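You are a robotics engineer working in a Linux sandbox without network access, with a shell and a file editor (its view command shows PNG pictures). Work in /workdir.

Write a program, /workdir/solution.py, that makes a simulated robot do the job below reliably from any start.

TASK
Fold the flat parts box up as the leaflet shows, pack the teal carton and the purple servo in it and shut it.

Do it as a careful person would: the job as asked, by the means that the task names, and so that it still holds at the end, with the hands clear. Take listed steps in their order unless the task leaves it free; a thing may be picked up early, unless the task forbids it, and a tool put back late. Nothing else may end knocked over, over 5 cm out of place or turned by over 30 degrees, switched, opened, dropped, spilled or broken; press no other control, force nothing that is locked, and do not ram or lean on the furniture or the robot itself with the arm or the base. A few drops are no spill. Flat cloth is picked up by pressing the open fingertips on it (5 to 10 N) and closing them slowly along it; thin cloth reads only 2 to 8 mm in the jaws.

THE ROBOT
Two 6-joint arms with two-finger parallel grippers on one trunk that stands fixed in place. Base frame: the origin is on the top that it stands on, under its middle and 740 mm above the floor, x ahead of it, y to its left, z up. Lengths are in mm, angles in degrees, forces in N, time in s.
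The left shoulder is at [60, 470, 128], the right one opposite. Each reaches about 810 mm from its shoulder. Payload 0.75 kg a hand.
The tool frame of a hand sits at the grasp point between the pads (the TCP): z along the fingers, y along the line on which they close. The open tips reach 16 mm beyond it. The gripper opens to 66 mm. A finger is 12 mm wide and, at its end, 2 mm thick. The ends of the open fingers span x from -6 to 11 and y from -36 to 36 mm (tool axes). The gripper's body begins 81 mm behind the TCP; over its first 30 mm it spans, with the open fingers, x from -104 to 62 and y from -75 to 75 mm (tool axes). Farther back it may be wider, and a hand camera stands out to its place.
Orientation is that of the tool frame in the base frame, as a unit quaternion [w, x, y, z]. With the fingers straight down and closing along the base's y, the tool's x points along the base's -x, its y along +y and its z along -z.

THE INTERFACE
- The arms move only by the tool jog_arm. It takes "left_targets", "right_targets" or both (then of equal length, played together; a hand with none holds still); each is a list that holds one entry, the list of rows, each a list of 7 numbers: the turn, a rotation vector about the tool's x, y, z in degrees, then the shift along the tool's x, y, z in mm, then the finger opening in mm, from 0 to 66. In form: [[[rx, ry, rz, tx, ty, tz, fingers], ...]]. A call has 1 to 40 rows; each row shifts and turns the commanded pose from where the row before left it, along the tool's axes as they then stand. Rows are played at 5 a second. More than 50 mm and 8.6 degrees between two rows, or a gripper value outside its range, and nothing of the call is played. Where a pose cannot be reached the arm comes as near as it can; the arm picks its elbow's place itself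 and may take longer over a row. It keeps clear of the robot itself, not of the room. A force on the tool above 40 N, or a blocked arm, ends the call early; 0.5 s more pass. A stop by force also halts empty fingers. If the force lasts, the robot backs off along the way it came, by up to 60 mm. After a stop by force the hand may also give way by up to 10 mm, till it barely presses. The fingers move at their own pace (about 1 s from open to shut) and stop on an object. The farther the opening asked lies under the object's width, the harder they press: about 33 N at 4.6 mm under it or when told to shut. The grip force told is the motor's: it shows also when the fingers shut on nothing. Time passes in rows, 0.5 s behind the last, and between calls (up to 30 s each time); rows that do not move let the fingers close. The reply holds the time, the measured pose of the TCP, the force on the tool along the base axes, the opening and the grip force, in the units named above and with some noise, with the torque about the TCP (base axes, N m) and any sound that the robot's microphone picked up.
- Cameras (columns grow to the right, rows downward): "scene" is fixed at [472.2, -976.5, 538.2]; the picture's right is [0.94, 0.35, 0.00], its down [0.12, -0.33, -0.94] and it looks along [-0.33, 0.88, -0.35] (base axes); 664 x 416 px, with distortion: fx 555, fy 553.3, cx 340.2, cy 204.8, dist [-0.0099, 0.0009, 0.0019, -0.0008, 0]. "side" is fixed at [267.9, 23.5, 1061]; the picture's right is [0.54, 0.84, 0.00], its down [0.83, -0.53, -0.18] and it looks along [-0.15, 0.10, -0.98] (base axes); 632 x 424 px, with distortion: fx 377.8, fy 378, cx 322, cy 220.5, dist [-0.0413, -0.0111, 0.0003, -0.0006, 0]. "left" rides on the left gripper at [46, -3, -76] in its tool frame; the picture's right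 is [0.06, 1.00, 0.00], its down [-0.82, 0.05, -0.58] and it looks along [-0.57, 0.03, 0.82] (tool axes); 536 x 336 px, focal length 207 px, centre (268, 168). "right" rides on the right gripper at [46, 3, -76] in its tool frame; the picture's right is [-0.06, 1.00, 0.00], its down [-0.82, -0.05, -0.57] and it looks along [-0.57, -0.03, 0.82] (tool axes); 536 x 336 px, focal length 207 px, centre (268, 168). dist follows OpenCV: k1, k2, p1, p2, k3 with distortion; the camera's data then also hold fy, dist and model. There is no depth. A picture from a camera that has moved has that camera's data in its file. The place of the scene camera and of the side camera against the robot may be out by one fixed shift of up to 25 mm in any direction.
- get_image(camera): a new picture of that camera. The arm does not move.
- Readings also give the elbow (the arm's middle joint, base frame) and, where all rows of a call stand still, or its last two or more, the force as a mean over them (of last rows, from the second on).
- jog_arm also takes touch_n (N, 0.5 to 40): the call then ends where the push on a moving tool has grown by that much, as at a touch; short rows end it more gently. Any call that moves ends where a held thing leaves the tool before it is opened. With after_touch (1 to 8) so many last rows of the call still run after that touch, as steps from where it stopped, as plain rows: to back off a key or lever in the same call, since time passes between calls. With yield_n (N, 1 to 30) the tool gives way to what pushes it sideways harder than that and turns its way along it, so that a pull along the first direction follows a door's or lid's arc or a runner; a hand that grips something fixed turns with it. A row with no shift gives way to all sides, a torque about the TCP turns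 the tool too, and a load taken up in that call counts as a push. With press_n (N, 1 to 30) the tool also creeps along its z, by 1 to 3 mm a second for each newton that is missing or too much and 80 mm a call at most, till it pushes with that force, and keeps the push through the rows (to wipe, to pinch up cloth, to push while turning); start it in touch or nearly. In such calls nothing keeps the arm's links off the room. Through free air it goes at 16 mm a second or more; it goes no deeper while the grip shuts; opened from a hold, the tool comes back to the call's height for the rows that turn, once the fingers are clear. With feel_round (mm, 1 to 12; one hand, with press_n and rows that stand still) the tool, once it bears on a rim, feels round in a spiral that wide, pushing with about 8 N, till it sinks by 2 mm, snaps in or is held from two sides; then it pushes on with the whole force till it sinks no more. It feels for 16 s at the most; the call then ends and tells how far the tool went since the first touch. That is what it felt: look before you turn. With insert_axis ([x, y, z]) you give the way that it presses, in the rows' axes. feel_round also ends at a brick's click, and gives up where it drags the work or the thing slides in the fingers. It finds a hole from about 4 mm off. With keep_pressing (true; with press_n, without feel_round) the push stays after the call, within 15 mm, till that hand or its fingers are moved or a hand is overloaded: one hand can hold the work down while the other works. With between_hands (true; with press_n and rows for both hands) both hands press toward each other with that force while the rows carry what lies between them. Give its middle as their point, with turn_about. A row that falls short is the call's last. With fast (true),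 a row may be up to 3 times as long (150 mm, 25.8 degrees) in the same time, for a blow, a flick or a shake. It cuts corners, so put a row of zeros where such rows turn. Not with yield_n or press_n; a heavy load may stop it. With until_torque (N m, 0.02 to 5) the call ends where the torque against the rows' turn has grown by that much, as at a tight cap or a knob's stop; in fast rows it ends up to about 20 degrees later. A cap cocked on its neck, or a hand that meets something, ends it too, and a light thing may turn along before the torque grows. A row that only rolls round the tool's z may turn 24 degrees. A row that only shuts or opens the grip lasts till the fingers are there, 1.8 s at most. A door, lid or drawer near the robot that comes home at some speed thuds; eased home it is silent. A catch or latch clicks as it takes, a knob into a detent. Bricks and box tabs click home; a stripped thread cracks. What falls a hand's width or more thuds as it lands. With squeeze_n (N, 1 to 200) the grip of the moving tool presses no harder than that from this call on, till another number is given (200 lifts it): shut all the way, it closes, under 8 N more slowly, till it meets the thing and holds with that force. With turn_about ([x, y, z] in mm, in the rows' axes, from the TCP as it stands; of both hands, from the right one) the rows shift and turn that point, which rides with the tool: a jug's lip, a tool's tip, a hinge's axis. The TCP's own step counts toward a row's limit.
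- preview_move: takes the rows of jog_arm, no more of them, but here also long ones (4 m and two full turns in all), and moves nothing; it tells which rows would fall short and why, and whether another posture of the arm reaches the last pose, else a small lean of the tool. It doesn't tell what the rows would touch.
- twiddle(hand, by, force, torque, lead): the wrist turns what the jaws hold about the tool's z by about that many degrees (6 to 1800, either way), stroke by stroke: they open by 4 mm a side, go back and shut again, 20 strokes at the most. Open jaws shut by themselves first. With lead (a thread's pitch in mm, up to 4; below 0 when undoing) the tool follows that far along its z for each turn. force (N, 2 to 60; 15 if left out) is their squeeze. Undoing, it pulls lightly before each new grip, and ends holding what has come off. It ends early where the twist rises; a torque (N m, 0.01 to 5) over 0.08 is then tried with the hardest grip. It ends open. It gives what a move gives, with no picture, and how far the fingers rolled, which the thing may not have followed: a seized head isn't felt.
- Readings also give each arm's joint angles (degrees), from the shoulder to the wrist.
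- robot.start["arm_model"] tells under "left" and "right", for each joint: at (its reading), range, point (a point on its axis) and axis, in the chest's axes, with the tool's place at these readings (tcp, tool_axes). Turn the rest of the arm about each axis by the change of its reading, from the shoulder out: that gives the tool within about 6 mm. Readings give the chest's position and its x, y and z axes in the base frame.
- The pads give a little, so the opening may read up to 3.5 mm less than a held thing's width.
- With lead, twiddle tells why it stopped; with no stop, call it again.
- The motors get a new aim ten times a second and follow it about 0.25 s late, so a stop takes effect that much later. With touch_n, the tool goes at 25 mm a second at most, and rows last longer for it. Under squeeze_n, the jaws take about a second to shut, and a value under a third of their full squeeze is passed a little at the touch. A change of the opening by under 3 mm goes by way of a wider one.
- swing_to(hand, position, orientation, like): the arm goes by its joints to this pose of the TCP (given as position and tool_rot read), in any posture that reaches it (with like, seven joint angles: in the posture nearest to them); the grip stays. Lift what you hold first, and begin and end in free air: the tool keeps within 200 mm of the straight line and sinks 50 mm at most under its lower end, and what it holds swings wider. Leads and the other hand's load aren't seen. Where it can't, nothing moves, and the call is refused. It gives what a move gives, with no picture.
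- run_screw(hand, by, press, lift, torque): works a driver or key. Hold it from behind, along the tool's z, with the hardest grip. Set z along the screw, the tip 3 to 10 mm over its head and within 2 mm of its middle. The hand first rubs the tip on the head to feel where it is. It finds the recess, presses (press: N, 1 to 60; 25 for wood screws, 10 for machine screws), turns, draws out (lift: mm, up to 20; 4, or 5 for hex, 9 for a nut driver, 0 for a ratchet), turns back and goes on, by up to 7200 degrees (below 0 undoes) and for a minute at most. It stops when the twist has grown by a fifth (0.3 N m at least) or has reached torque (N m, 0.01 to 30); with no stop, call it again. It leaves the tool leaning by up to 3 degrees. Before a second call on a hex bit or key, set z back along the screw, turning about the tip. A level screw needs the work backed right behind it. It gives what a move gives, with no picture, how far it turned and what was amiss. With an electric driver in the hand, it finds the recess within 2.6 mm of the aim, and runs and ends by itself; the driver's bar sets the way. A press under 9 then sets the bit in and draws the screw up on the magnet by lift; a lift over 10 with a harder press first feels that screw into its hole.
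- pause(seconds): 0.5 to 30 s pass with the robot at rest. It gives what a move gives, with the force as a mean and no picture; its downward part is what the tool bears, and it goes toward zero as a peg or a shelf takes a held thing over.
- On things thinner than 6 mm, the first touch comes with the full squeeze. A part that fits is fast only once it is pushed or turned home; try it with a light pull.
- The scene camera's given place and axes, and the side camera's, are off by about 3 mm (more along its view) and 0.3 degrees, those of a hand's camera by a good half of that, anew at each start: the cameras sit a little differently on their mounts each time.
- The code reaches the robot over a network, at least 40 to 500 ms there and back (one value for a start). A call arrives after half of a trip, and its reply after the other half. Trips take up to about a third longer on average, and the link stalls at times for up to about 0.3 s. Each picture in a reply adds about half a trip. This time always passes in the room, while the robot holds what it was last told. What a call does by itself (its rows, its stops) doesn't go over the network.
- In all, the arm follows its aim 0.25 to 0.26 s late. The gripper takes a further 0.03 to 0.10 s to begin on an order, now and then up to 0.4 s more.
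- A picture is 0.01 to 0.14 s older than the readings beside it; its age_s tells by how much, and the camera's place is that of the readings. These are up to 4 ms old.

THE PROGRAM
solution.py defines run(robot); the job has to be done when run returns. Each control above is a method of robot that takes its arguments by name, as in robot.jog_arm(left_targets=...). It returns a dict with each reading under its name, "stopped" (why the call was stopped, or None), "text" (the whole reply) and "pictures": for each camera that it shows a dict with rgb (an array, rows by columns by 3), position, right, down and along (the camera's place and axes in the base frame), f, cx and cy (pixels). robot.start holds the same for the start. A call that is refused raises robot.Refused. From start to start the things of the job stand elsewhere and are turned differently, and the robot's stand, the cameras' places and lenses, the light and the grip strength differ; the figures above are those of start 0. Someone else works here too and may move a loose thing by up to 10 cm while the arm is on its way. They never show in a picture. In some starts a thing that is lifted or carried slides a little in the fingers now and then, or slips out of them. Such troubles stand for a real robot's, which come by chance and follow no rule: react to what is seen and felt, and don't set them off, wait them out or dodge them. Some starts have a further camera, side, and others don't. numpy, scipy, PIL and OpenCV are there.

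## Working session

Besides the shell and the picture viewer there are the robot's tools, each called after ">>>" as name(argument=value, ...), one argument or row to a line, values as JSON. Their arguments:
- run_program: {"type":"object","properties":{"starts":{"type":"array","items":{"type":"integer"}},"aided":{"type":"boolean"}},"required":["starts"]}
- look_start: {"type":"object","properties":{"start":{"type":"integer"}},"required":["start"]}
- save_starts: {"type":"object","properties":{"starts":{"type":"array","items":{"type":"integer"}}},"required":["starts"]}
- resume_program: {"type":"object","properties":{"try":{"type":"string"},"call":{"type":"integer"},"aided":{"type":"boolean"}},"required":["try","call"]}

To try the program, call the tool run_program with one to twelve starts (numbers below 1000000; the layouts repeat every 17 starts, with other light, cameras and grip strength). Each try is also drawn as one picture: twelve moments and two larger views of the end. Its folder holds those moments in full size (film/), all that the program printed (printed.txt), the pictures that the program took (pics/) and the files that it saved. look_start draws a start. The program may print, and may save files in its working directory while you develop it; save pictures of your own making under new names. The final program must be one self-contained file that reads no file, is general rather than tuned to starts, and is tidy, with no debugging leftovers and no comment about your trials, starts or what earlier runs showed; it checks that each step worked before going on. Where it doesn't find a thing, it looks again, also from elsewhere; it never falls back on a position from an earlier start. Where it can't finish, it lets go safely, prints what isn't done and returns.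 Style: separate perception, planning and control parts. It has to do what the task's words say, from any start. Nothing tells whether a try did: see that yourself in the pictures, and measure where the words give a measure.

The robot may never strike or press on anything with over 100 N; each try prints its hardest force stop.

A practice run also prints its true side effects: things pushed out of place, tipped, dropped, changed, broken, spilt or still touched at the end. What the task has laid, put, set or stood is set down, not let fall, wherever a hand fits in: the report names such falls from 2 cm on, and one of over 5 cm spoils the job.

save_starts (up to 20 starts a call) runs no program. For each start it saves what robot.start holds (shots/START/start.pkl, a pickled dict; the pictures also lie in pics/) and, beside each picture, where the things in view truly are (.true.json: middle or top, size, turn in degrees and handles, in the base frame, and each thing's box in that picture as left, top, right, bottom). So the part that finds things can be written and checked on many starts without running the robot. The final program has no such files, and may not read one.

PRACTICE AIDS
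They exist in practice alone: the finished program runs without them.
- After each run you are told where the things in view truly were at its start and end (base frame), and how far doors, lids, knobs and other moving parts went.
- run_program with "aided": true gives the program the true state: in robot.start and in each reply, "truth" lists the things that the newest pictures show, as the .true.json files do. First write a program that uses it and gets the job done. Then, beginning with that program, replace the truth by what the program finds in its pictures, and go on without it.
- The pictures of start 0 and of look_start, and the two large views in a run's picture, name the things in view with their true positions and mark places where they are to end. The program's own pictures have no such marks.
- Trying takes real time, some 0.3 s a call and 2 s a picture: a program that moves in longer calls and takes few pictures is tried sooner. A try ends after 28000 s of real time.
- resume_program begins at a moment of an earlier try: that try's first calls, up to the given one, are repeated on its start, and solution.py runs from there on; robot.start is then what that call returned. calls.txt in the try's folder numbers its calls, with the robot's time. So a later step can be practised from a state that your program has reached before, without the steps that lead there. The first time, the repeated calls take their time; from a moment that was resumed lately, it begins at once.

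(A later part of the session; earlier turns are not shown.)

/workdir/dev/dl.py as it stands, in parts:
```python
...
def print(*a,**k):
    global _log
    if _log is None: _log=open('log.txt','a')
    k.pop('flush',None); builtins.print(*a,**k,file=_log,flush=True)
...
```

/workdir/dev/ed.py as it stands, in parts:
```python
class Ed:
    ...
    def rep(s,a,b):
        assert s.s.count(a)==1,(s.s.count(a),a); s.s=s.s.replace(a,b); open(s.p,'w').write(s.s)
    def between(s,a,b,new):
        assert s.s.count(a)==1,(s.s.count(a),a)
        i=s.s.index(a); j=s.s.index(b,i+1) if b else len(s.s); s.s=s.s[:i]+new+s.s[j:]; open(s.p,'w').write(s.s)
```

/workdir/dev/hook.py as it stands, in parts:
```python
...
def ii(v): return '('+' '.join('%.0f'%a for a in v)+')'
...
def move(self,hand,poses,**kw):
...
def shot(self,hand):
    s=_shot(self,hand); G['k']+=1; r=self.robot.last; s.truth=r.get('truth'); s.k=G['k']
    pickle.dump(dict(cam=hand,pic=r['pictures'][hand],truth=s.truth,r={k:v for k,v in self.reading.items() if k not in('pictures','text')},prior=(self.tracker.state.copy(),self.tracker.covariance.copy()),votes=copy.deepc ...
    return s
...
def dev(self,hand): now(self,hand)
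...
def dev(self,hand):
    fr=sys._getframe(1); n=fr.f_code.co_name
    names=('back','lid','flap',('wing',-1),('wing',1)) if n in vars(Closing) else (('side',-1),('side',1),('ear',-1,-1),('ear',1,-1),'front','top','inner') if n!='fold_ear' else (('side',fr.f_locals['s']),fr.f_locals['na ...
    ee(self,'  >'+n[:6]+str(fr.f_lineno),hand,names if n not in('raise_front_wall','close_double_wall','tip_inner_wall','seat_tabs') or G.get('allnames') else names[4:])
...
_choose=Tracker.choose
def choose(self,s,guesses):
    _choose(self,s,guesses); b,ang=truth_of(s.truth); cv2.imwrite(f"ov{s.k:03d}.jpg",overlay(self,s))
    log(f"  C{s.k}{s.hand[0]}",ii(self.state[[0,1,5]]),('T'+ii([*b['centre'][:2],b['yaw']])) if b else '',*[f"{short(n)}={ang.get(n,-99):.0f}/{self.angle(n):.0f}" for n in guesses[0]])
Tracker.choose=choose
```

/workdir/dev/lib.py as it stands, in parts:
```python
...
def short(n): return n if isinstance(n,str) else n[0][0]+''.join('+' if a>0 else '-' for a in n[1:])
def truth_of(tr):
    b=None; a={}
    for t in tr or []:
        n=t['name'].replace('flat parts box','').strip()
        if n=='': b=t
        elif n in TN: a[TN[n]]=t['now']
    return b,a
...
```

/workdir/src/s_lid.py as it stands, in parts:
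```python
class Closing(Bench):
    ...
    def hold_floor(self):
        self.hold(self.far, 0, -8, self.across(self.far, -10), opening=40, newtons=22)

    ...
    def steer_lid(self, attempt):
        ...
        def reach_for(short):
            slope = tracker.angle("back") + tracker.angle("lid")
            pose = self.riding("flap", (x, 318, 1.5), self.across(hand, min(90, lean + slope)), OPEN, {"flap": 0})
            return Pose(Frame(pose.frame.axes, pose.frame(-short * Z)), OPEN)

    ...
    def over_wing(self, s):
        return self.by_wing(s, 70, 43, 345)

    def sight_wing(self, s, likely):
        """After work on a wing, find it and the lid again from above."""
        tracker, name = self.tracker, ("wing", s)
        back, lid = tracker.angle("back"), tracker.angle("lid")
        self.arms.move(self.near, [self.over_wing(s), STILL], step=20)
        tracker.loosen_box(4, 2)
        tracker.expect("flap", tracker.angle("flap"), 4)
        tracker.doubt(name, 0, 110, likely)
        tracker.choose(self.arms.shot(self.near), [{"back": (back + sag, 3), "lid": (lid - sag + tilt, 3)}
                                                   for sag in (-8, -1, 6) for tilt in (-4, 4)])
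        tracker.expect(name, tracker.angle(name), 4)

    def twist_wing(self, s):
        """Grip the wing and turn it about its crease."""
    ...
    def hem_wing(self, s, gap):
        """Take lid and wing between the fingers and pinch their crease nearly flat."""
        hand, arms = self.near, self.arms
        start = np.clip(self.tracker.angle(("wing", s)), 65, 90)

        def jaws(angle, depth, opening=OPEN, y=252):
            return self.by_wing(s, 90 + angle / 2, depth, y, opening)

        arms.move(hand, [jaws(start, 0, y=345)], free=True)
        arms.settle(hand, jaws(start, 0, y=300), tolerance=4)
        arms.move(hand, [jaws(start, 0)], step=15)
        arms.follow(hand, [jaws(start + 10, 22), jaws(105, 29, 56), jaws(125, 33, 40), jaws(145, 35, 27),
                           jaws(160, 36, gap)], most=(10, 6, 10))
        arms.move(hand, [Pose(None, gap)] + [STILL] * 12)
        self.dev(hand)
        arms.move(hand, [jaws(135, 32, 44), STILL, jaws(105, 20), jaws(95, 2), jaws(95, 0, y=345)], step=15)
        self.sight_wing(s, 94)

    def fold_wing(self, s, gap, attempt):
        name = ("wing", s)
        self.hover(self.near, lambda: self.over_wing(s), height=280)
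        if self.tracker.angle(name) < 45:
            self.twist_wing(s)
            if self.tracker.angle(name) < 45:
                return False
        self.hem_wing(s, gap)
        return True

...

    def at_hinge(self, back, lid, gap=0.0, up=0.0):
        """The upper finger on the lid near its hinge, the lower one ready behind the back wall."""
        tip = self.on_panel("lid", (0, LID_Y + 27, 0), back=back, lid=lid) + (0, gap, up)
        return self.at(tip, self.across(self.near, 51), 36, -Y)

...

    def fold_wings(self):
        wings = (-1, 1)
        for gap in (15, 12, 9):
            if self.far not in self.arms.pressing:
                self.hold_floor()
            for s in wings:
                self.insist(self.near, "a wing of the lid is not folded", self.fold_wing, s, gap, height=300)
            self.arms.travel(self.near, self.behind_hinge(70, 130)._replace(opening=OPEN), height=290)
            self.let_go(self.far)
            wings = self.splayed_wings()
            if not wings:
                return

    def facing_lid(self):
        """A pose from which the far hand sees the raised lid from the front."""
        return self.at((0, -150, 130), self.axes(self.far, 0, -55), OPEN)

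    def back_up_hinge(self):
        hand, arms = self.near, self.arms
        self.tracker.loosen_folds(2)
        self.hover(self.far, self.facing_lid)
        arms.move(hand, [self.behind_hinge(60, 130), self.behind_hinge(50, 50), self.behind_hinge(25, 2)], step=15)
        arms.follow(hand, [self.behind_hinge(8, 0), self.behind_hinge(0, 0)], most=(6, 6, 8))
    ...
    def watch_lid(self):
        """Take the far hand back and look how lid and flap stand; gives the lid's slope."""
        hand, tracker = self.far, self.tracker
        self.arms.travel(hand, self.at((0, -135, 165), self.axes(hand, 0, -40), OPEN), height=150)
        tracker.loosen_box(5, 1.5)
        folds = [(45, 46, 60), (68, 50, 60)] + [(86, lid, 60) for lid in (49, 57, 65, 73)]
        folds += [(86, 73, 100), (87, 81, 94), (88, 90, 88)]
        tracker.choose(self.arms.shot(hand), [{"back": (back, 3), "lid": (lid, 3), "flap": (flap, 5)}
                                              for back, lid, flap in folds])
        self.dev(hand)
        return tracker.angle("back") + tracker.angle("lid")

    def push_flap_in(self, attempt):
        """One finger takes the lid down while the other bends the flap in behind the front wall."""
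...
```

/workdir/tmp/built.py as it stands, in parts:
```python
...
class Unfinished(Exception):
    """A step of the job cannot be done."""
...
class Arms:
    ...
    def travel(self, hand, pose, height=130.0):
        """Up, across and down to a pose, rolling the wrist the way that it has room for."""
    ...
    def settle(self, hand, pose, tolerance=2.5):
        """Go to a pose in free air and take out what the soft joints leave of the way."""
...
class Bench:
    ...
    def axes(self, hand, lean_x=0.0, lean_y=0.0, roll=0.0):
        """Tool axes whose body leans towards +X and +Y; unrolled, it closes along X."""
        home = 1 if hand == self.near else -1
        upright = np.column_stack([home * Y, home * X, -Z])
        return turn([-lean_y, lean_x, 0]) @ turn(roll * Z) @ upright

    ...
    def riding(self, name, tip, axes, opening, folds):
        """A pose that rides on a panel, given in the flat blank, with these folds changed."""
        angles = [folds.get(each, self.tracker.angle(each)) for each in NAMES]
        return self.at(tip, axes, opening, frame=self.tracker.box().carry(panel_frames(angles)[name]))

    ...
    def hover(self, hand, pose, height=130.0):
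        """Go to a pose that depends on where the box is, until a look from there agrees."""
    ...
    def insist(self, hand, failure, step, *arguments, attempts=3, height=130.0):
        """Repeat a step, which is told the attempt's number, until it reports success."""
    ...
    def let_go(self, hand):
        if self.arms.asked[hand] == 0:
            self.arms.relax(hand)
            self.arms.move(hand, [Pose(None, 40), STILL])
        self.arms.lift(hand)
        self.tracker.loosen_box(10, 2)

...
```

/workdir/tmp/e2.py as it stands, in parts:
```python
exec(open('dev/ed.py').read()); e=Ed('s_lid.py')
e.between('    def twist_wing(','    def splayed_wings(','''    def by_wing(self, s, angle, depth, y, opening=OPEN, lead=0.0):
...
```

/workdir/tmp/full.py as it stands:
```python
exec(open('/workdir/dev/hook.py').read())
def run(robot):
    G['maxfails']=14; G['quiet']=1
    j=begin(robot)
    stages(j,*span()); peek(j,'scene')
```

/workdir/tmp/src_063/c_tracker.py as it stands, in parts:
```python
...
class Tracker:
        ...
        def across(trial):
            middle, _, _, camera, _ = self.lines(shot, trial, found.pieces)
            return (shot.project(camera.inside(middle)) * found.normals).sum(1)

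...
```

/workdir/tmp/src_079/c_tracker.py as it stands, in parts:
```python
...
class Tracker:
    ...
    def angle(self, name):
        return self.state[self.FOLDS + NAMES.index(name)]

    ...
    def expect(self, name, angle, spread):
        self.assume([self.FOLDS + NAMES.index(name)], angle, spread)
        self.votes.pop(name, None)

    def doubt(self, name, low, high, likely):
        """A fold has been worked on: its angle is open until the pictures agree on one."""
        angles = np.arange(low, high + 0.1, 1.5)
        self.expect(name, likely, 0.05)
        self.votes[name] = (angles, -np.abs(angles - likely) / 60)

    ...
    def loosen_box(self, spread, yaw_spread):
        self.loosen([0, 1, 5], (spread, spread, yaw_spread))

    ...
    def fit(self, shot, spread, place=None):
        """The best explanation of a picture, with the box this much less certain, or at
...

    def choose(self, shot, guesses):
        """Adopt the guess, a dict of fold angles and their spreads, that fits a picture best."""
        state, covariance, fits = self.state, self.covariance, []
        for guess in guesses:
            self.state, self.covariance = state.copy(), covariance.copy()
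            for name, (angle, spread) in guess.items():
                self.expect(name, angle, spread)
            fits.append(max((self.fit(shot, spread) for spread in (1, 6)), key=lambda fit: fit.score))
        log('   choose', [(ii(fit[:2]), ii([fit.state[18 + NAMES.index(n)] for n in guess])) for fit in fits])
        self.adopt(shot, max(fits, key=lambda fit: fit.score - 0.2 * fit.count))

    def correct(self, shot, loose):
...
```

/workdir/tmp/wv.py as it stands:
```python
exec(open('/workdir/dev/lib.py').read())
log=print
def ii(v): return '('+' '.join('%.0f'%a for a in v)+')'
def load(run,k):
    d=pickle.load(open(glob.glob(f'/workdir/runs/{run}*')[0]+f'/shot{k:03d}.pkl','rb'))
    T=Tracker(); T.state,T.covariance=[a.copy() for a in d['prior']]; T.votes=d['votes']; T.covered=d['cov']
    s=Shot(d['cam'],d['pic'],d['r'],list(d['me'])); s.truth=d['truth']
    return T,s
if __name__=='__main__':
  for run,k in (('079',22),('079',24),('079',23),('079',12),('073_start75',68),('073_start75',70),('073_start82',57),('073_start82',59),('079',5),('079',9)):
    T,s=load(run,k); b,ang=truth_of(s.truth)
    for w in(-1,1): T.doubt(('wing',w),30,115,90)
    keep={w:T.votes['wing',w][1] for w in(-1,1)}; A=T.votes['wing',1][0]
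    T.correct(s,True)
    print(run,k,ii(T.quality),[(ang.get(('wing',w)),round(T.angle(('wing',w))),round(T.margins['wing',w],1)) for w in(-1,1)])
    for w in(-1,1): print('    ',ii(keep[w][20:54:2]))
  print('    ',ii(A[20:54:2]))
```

View /workdir/tmp/m.png

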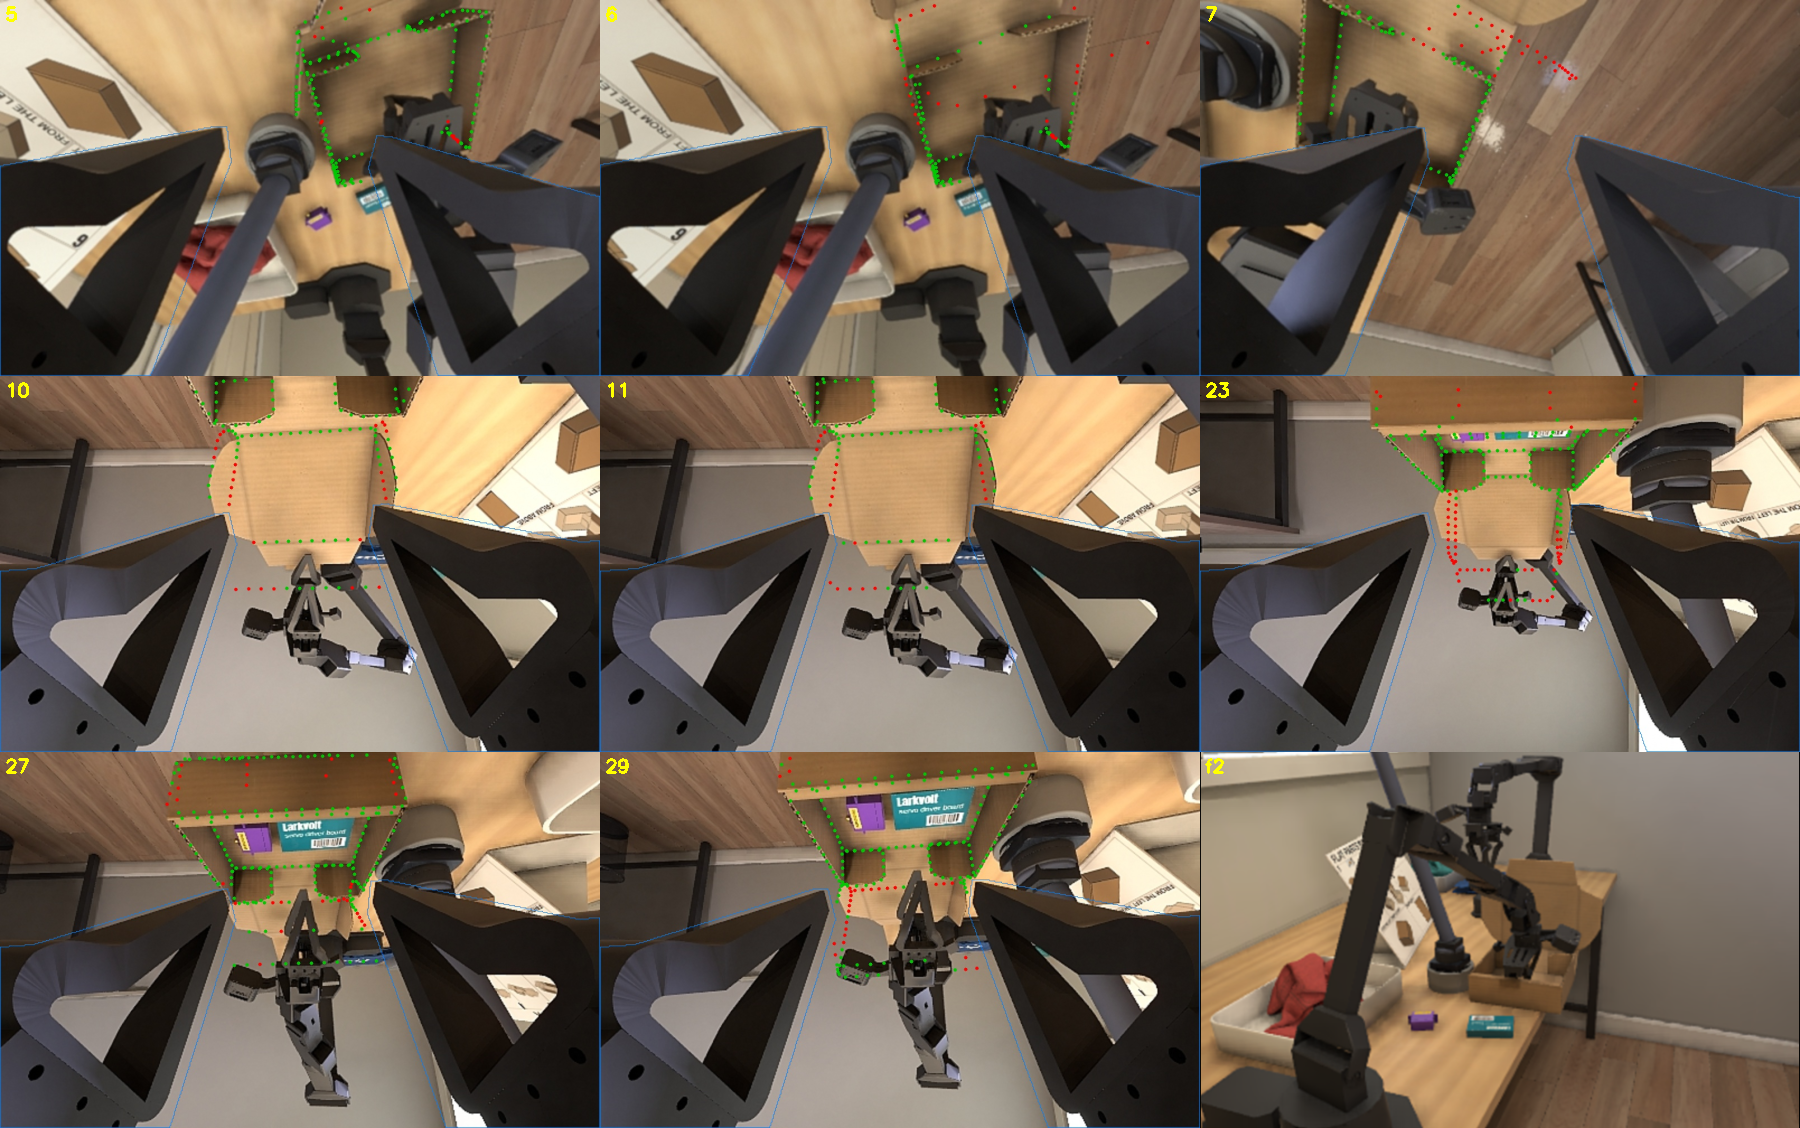

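```bash
cd /workdir; cat > tmp/e3.py <<'E'
exec(open('dev/ed.py').read()); e=Ed('s_lid.py'); c=Ed('c_tracker.py')
c.rep('''    def choose(self, shot, guesses):
        """Adopt the guess, a dict of fold angles and their spreads, that fits a picture best."""''','''    def choose(self, shot, guesses, enough=1.0):
        """Adopt the guess, a dict of fold angles and their spreads, that fits a picture best.
        The first guess is taken at once if its score for each piece is enough."""''')
c.rep('''            fits.append(max((self.fit(shot, spread) for spread in (1, 6)), key=lambda fit: fit.score))
''','''            fits.append(max((self.fit(shot, spread) for spread in (1, 6)), key=lambda fit: fit.score))
            if fits[0].score > enough * fits[0].count:
                break
''')
e.rep('''        tracker.choose(self.arms.shot(self.near), [{"back": (back + sag, 3), "lid": (lid - sag + tilt, 3)}
                                                   for sag in (-8, -1, 6) for tilt in (-4, 4)])
''','''        folds = [(back + sag, lid - sag + tilt) for sag in (-8, -1, 6) for tilt in (-4, 4)]
        folds += [(fallen, lid) for fallen in (6, 16, 26)]
        tracker.choose(self.arms.shot(self.near), [{"back": (b, 3), "lid": (a, 3)} for b, a in folds])
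''')
e.rep('''        arms.move(hand, [jaws(start, 0, y=345)], free=True)
        arms.settle(hand, jaws(start, 0, y=300), tolerance=4)
        arms.move(hand, [jaws(start, 0)], step=15)
''','''        arms.settle(hand, jaws(start, -22, y=352), tolerance=4)
        arms.move(hand, [jaws(start, -22, y=300), jaws(start, -14), jaws(start, 6)], step=15)
''')
e.rep('jaws(95, 2), jaws(95, 0, y=345)]','jaws(90, -10), jaws(90, -16, y=350)]')
e.between('    def fold_wing(','    def at_hinge(','''    def slope(self):
        return self.tracker.angle("back") + self.tracker.angle("lid")

    def lid_stands(self):
        return self.slope() > 66 and self.tracker.angle("back") > 27

    def fold_wing(self, s, gap, attempt):
        name = ("wing", s)
        self.hover(self.near, lambda: self.over_wing(s), height=280)
        if self.tracker.angle(name) < 45:
            self.twist_wing(s)
        if self.tracker.angle(name) >= 45 and self.lid_stands():
            self.hem_wing(s, gap)
        return True

    def survey_lid(self):
        """Measure back wall, lid, wings and flap anew from the front."""
        hand, tracker = self.far, self.tracker
        self.arms.travel(hand, self.at((0, -45, 212), self.axes(hand, 0, -42), OPEN))
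        tracker.loosen_box(5, 2)
        parts = {("wing", -1): (-3, 110), ("wing", 1): (-3, 110), "flap": (-35, 85)}
        for name, span in parts.items():
            tracker.doubt(name, *span, tracker.angle(name))
        folds = [(tracker.angle("back"), tracker.angle("lid"))]
        folds += [(back, lid) for back in range(4, 55, 12) for lid in (15, 30, 42, 54)]
        tracker.choose(self.arms.shot(hand), [{"back": (b, 4), "lid": (a, 4)} for b, a in folds], enough=0.44)
        for name in parts:
            tracker.expect(name, tracker.angle(name), 3)
        self.dev(hand)

''')
e.between('    def fold_wings(','    def facing_lid(','''    def fold_wings(self):
        """Fold both wings so far that they will come down between the sides."""
        for gap in (15, 13, 11, 9):
            if self.far not in self.arms.pressing:
                self.hold_floor()
            if not self.lid_stands():
                self.insist(self.near, "the lid does not rise", self.steer_lid, height=300)
            for s in self.splayed_wings(84):
                if self.lid_stands():
                    self.insist(self.near, "a wing of the lid is not folded", self.fold_wing, s, gap, height=300)
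            self.arms.travel(self.near, self.at((0, 200, 250), self.across(self.near, 30), OPEN), height=290)
            self.let_go(self.far)
            self.survey_lid()
            if self.lid_stands() and not self.splayed_wings(84):
                return
        if self.splayed_wings(76) or not self.lid_stands():
            raise Unfinished("the wings of the lid do not stay folded")

    def splayed_wings(self, least):
        return [s for s in (-1, 1) if self.tracker.angle(("wing", s)) < least]

''')
e.rep('''        return tracker.angle("back") + tracker.angle("lid")

    def push''','''        return self.slope()

    def push''')
e.rep('''            slope = tracker.angle("back") + tracker.angle("lid")
            pose = self.riding("flap", (x, 318, 1.5), self.across(hand, min(90, lean + slope)), OPEN, {"flap": 0})''','''            pose = self.riding("flap", (x, 318, 1.5), self.across(hand, min(90, lean + self.slope())), OPEN, {"flap": 0})''')
h=open('dev/hook.py').read().replace('def choose(self,s,guesses):\n    _choose(self,s,guesses);','def choose(self,s,guesses,**kw):\n    names=list(guesses[0])+list(self.votes); _choose(self,s,guesses,**kw);').replace('for n in guesses[0]])','for n in names])'); open('dev/hook.py','w').write(h)
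E
python3 tmp/e3.py; python3 -c "exec(open('dev/hook.py').read())"; rm -f log.txt runs/081*/state_*
cat > tmp/w4.py <<'E'
__name__='x'
exec(open('/workdir/tmp/wv.py').read())
log=lambda *a:None
for run,k in [('081',10),('081',23),('080',10),('080',15),('080',25)]:
    T,s=load(run,k); b,ang=truth_of(s.truth); t=time.time()
    T.loosen_box(5,2); parts={("wing", -1): (-3, 110), ("wing", 1): (-3, 110), "flap": (-35, 85)}
    for n,sp in parts.items(): T.doubt(n,*sp,T.angle(n))
    folds=[(T.angle("back"), T.angle("lid"))]+[(back, lid) for back in range(4, 55, 12) for lid in (15, 30, 42, 54)]
    T.choose(s,[{"back": (x, 4), "lid": (a, 4)} for x, a in folds],enough=.44)
    print(run,k,ii(T.state[[0,1,5]]),ii([*b['centre'][:2],b['yaw']]),[(short(n),ang.get(n),round(T.angle(n))) for n in('back','lid',*parts)],round(time.time()-t,1))
for run,k in [('081',5),('081',6),('080',5),('080',8),('079',9),('073_start75',58),('073_start82',46)]:
    T,s=load(run,k); b,ang=truth_of(s.truth); back,lid=T.angle('back'),T.angle('lid')
    folds = [(back + sag, lid - sag + tilt) for sag in (-8, -1, 6) for tilt in (-4, 4)]+[(fallen, lid) for fallen in (6, 16, 26)]
    T.choose(s,[{"back": (x, 3), "lid": (a, 3)} for x, a in folds])
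    print(run,k,[(short(n),ang.get(n),round(T.angle(n))) for n in('back','lid')])
E
python3 tmp/w4.py
```

```text
081 10 (151 19 1) (156 15 3) [('back', 11.1, 22), ('lid', 37.2, 23), ('w-', 68.8, 64), ('w+', -0.0, 4), ('flap', -18.2, -6)] 14.7
081 23 (148 21 1) (156 19 3) [('back', 10.8, 14), ('lid', 36.8, 30), ('w-', 68.7, 98), ('w+', -0.0, 4), ('flap', -18.1, -6)] 18.1
080 10 (155 26 -2) (160 15 -1) [('back', 37.3, 46), ('lid', 38.4, 34), ('w-', 94.3, 98), ('w+', 71.7, 74), ('flap', 1.1, -17)] 2.1
080 15 (155 14 -2) (159 12 0) [('back', 37.5, 39), ('lid', 39.9, 30), ('w-', 94.2, 87), ('w+', 95.3, 88), ('flap', 2.3, 20)] 2.2
080 25 (153 14 -1) (159 17 0) [('back', 38.6, 39), ('lid', 39.8, 35), ('w-', 94.2, 87), ('w+', 95.3, 92), ('flap', 2.3, 1)] 2.4
081 5 [('back', 44.8, 26), ('lid', 41.5, 38)]
081 6 [('back', 11.3, 15), ('lid', 40.3, 45)]
080 5 [('back', 42.6, 41), ('lid', 46.7, 44)]
080 8 [('back', 39.6, 39), ('lid', 46.8, 47)]
079 9 [('back', 34.7, 32), ('lid', None, 48)]
073_start75 58 [('back', 37.7, 39), ('lid', None, 46)]
073_start82 46 [('back', 42.6, 43), ('lid', None, 48)]
```

```bash
cd /workdir; cat > tmp/e4.py <<'E'
exec(open('dev/ed.py').read()); e=Ed('s_lid.py')
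e.rep('''        folds += [(fallen, lid) for fallen in (6, 16, 26)]
''','')
e.rep('''        if self.tracker.angle(name) >= 45 and self.lid_stands():''','''        if self.tracker.angle(name) >= 45:''')
e.rep('''                if self.lid_stands():
                    self.insist(self.near, "a wing''','''                self.insist(self.near, "a wing''')
e.between('    def survey_lid(','    def at_hinge(','''    def watching(self):
        """A pose from which the far hand sees the whole box from the front."""
        return self.at((0, -135, 165), self.axes(self.far, 0, -40), OPEN)

    def survey_lid(self):
        """Measure back wall, lid and wings anew from the front."""
        hand, tracker, wings = self.far, self.tracker, [("wing", s) for s in (-1, 1)]
        self.arms.travel(hand, self.watching())
        tracker.loosen_box(8, 2)
        tracker.expect("flap", tracker.angle("flap"), 5)
        for name in wings:
            tracker.doubt(name, -3, 110, tracker.angle(name))
        guesses = [{name: (tracker.angle(name), 2.5) for name in ("back", "lid")}]
        guesses += [{"back": (back, 4), "lid": (lid, 4)} for back in range(4, 55, 12) for lid in (15, 30, 42, 54)]
        tracker.choose(self.arms.shot(hand), guesses, enough=0.42)
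        self.hover(hand, lambda: self.at((0, -35, 215), self.axes(hand, 0, -42), OPEN))
        for name in wings:
            tracker.expect(name, tracker.angle(name), 3)
        self.dev(hand)

''')
e.rep('''self.at((0, -135, 165), self.axes(hand, 0, -40), OPEN), height=150)''','''self.watching(), height=150)''')
e.rep('return self.slope() > 66 and self.tracker.angle("back") > 27','return self.slope() > 62 and self.tracker.angle("back") > 26')
E
python3 tmp/e4.py; python3 -c "exec(open('dev/hook.py').read())"; rm -f log.txt; cp tmp/full.py solution.py; nproc
```

```text
2
```

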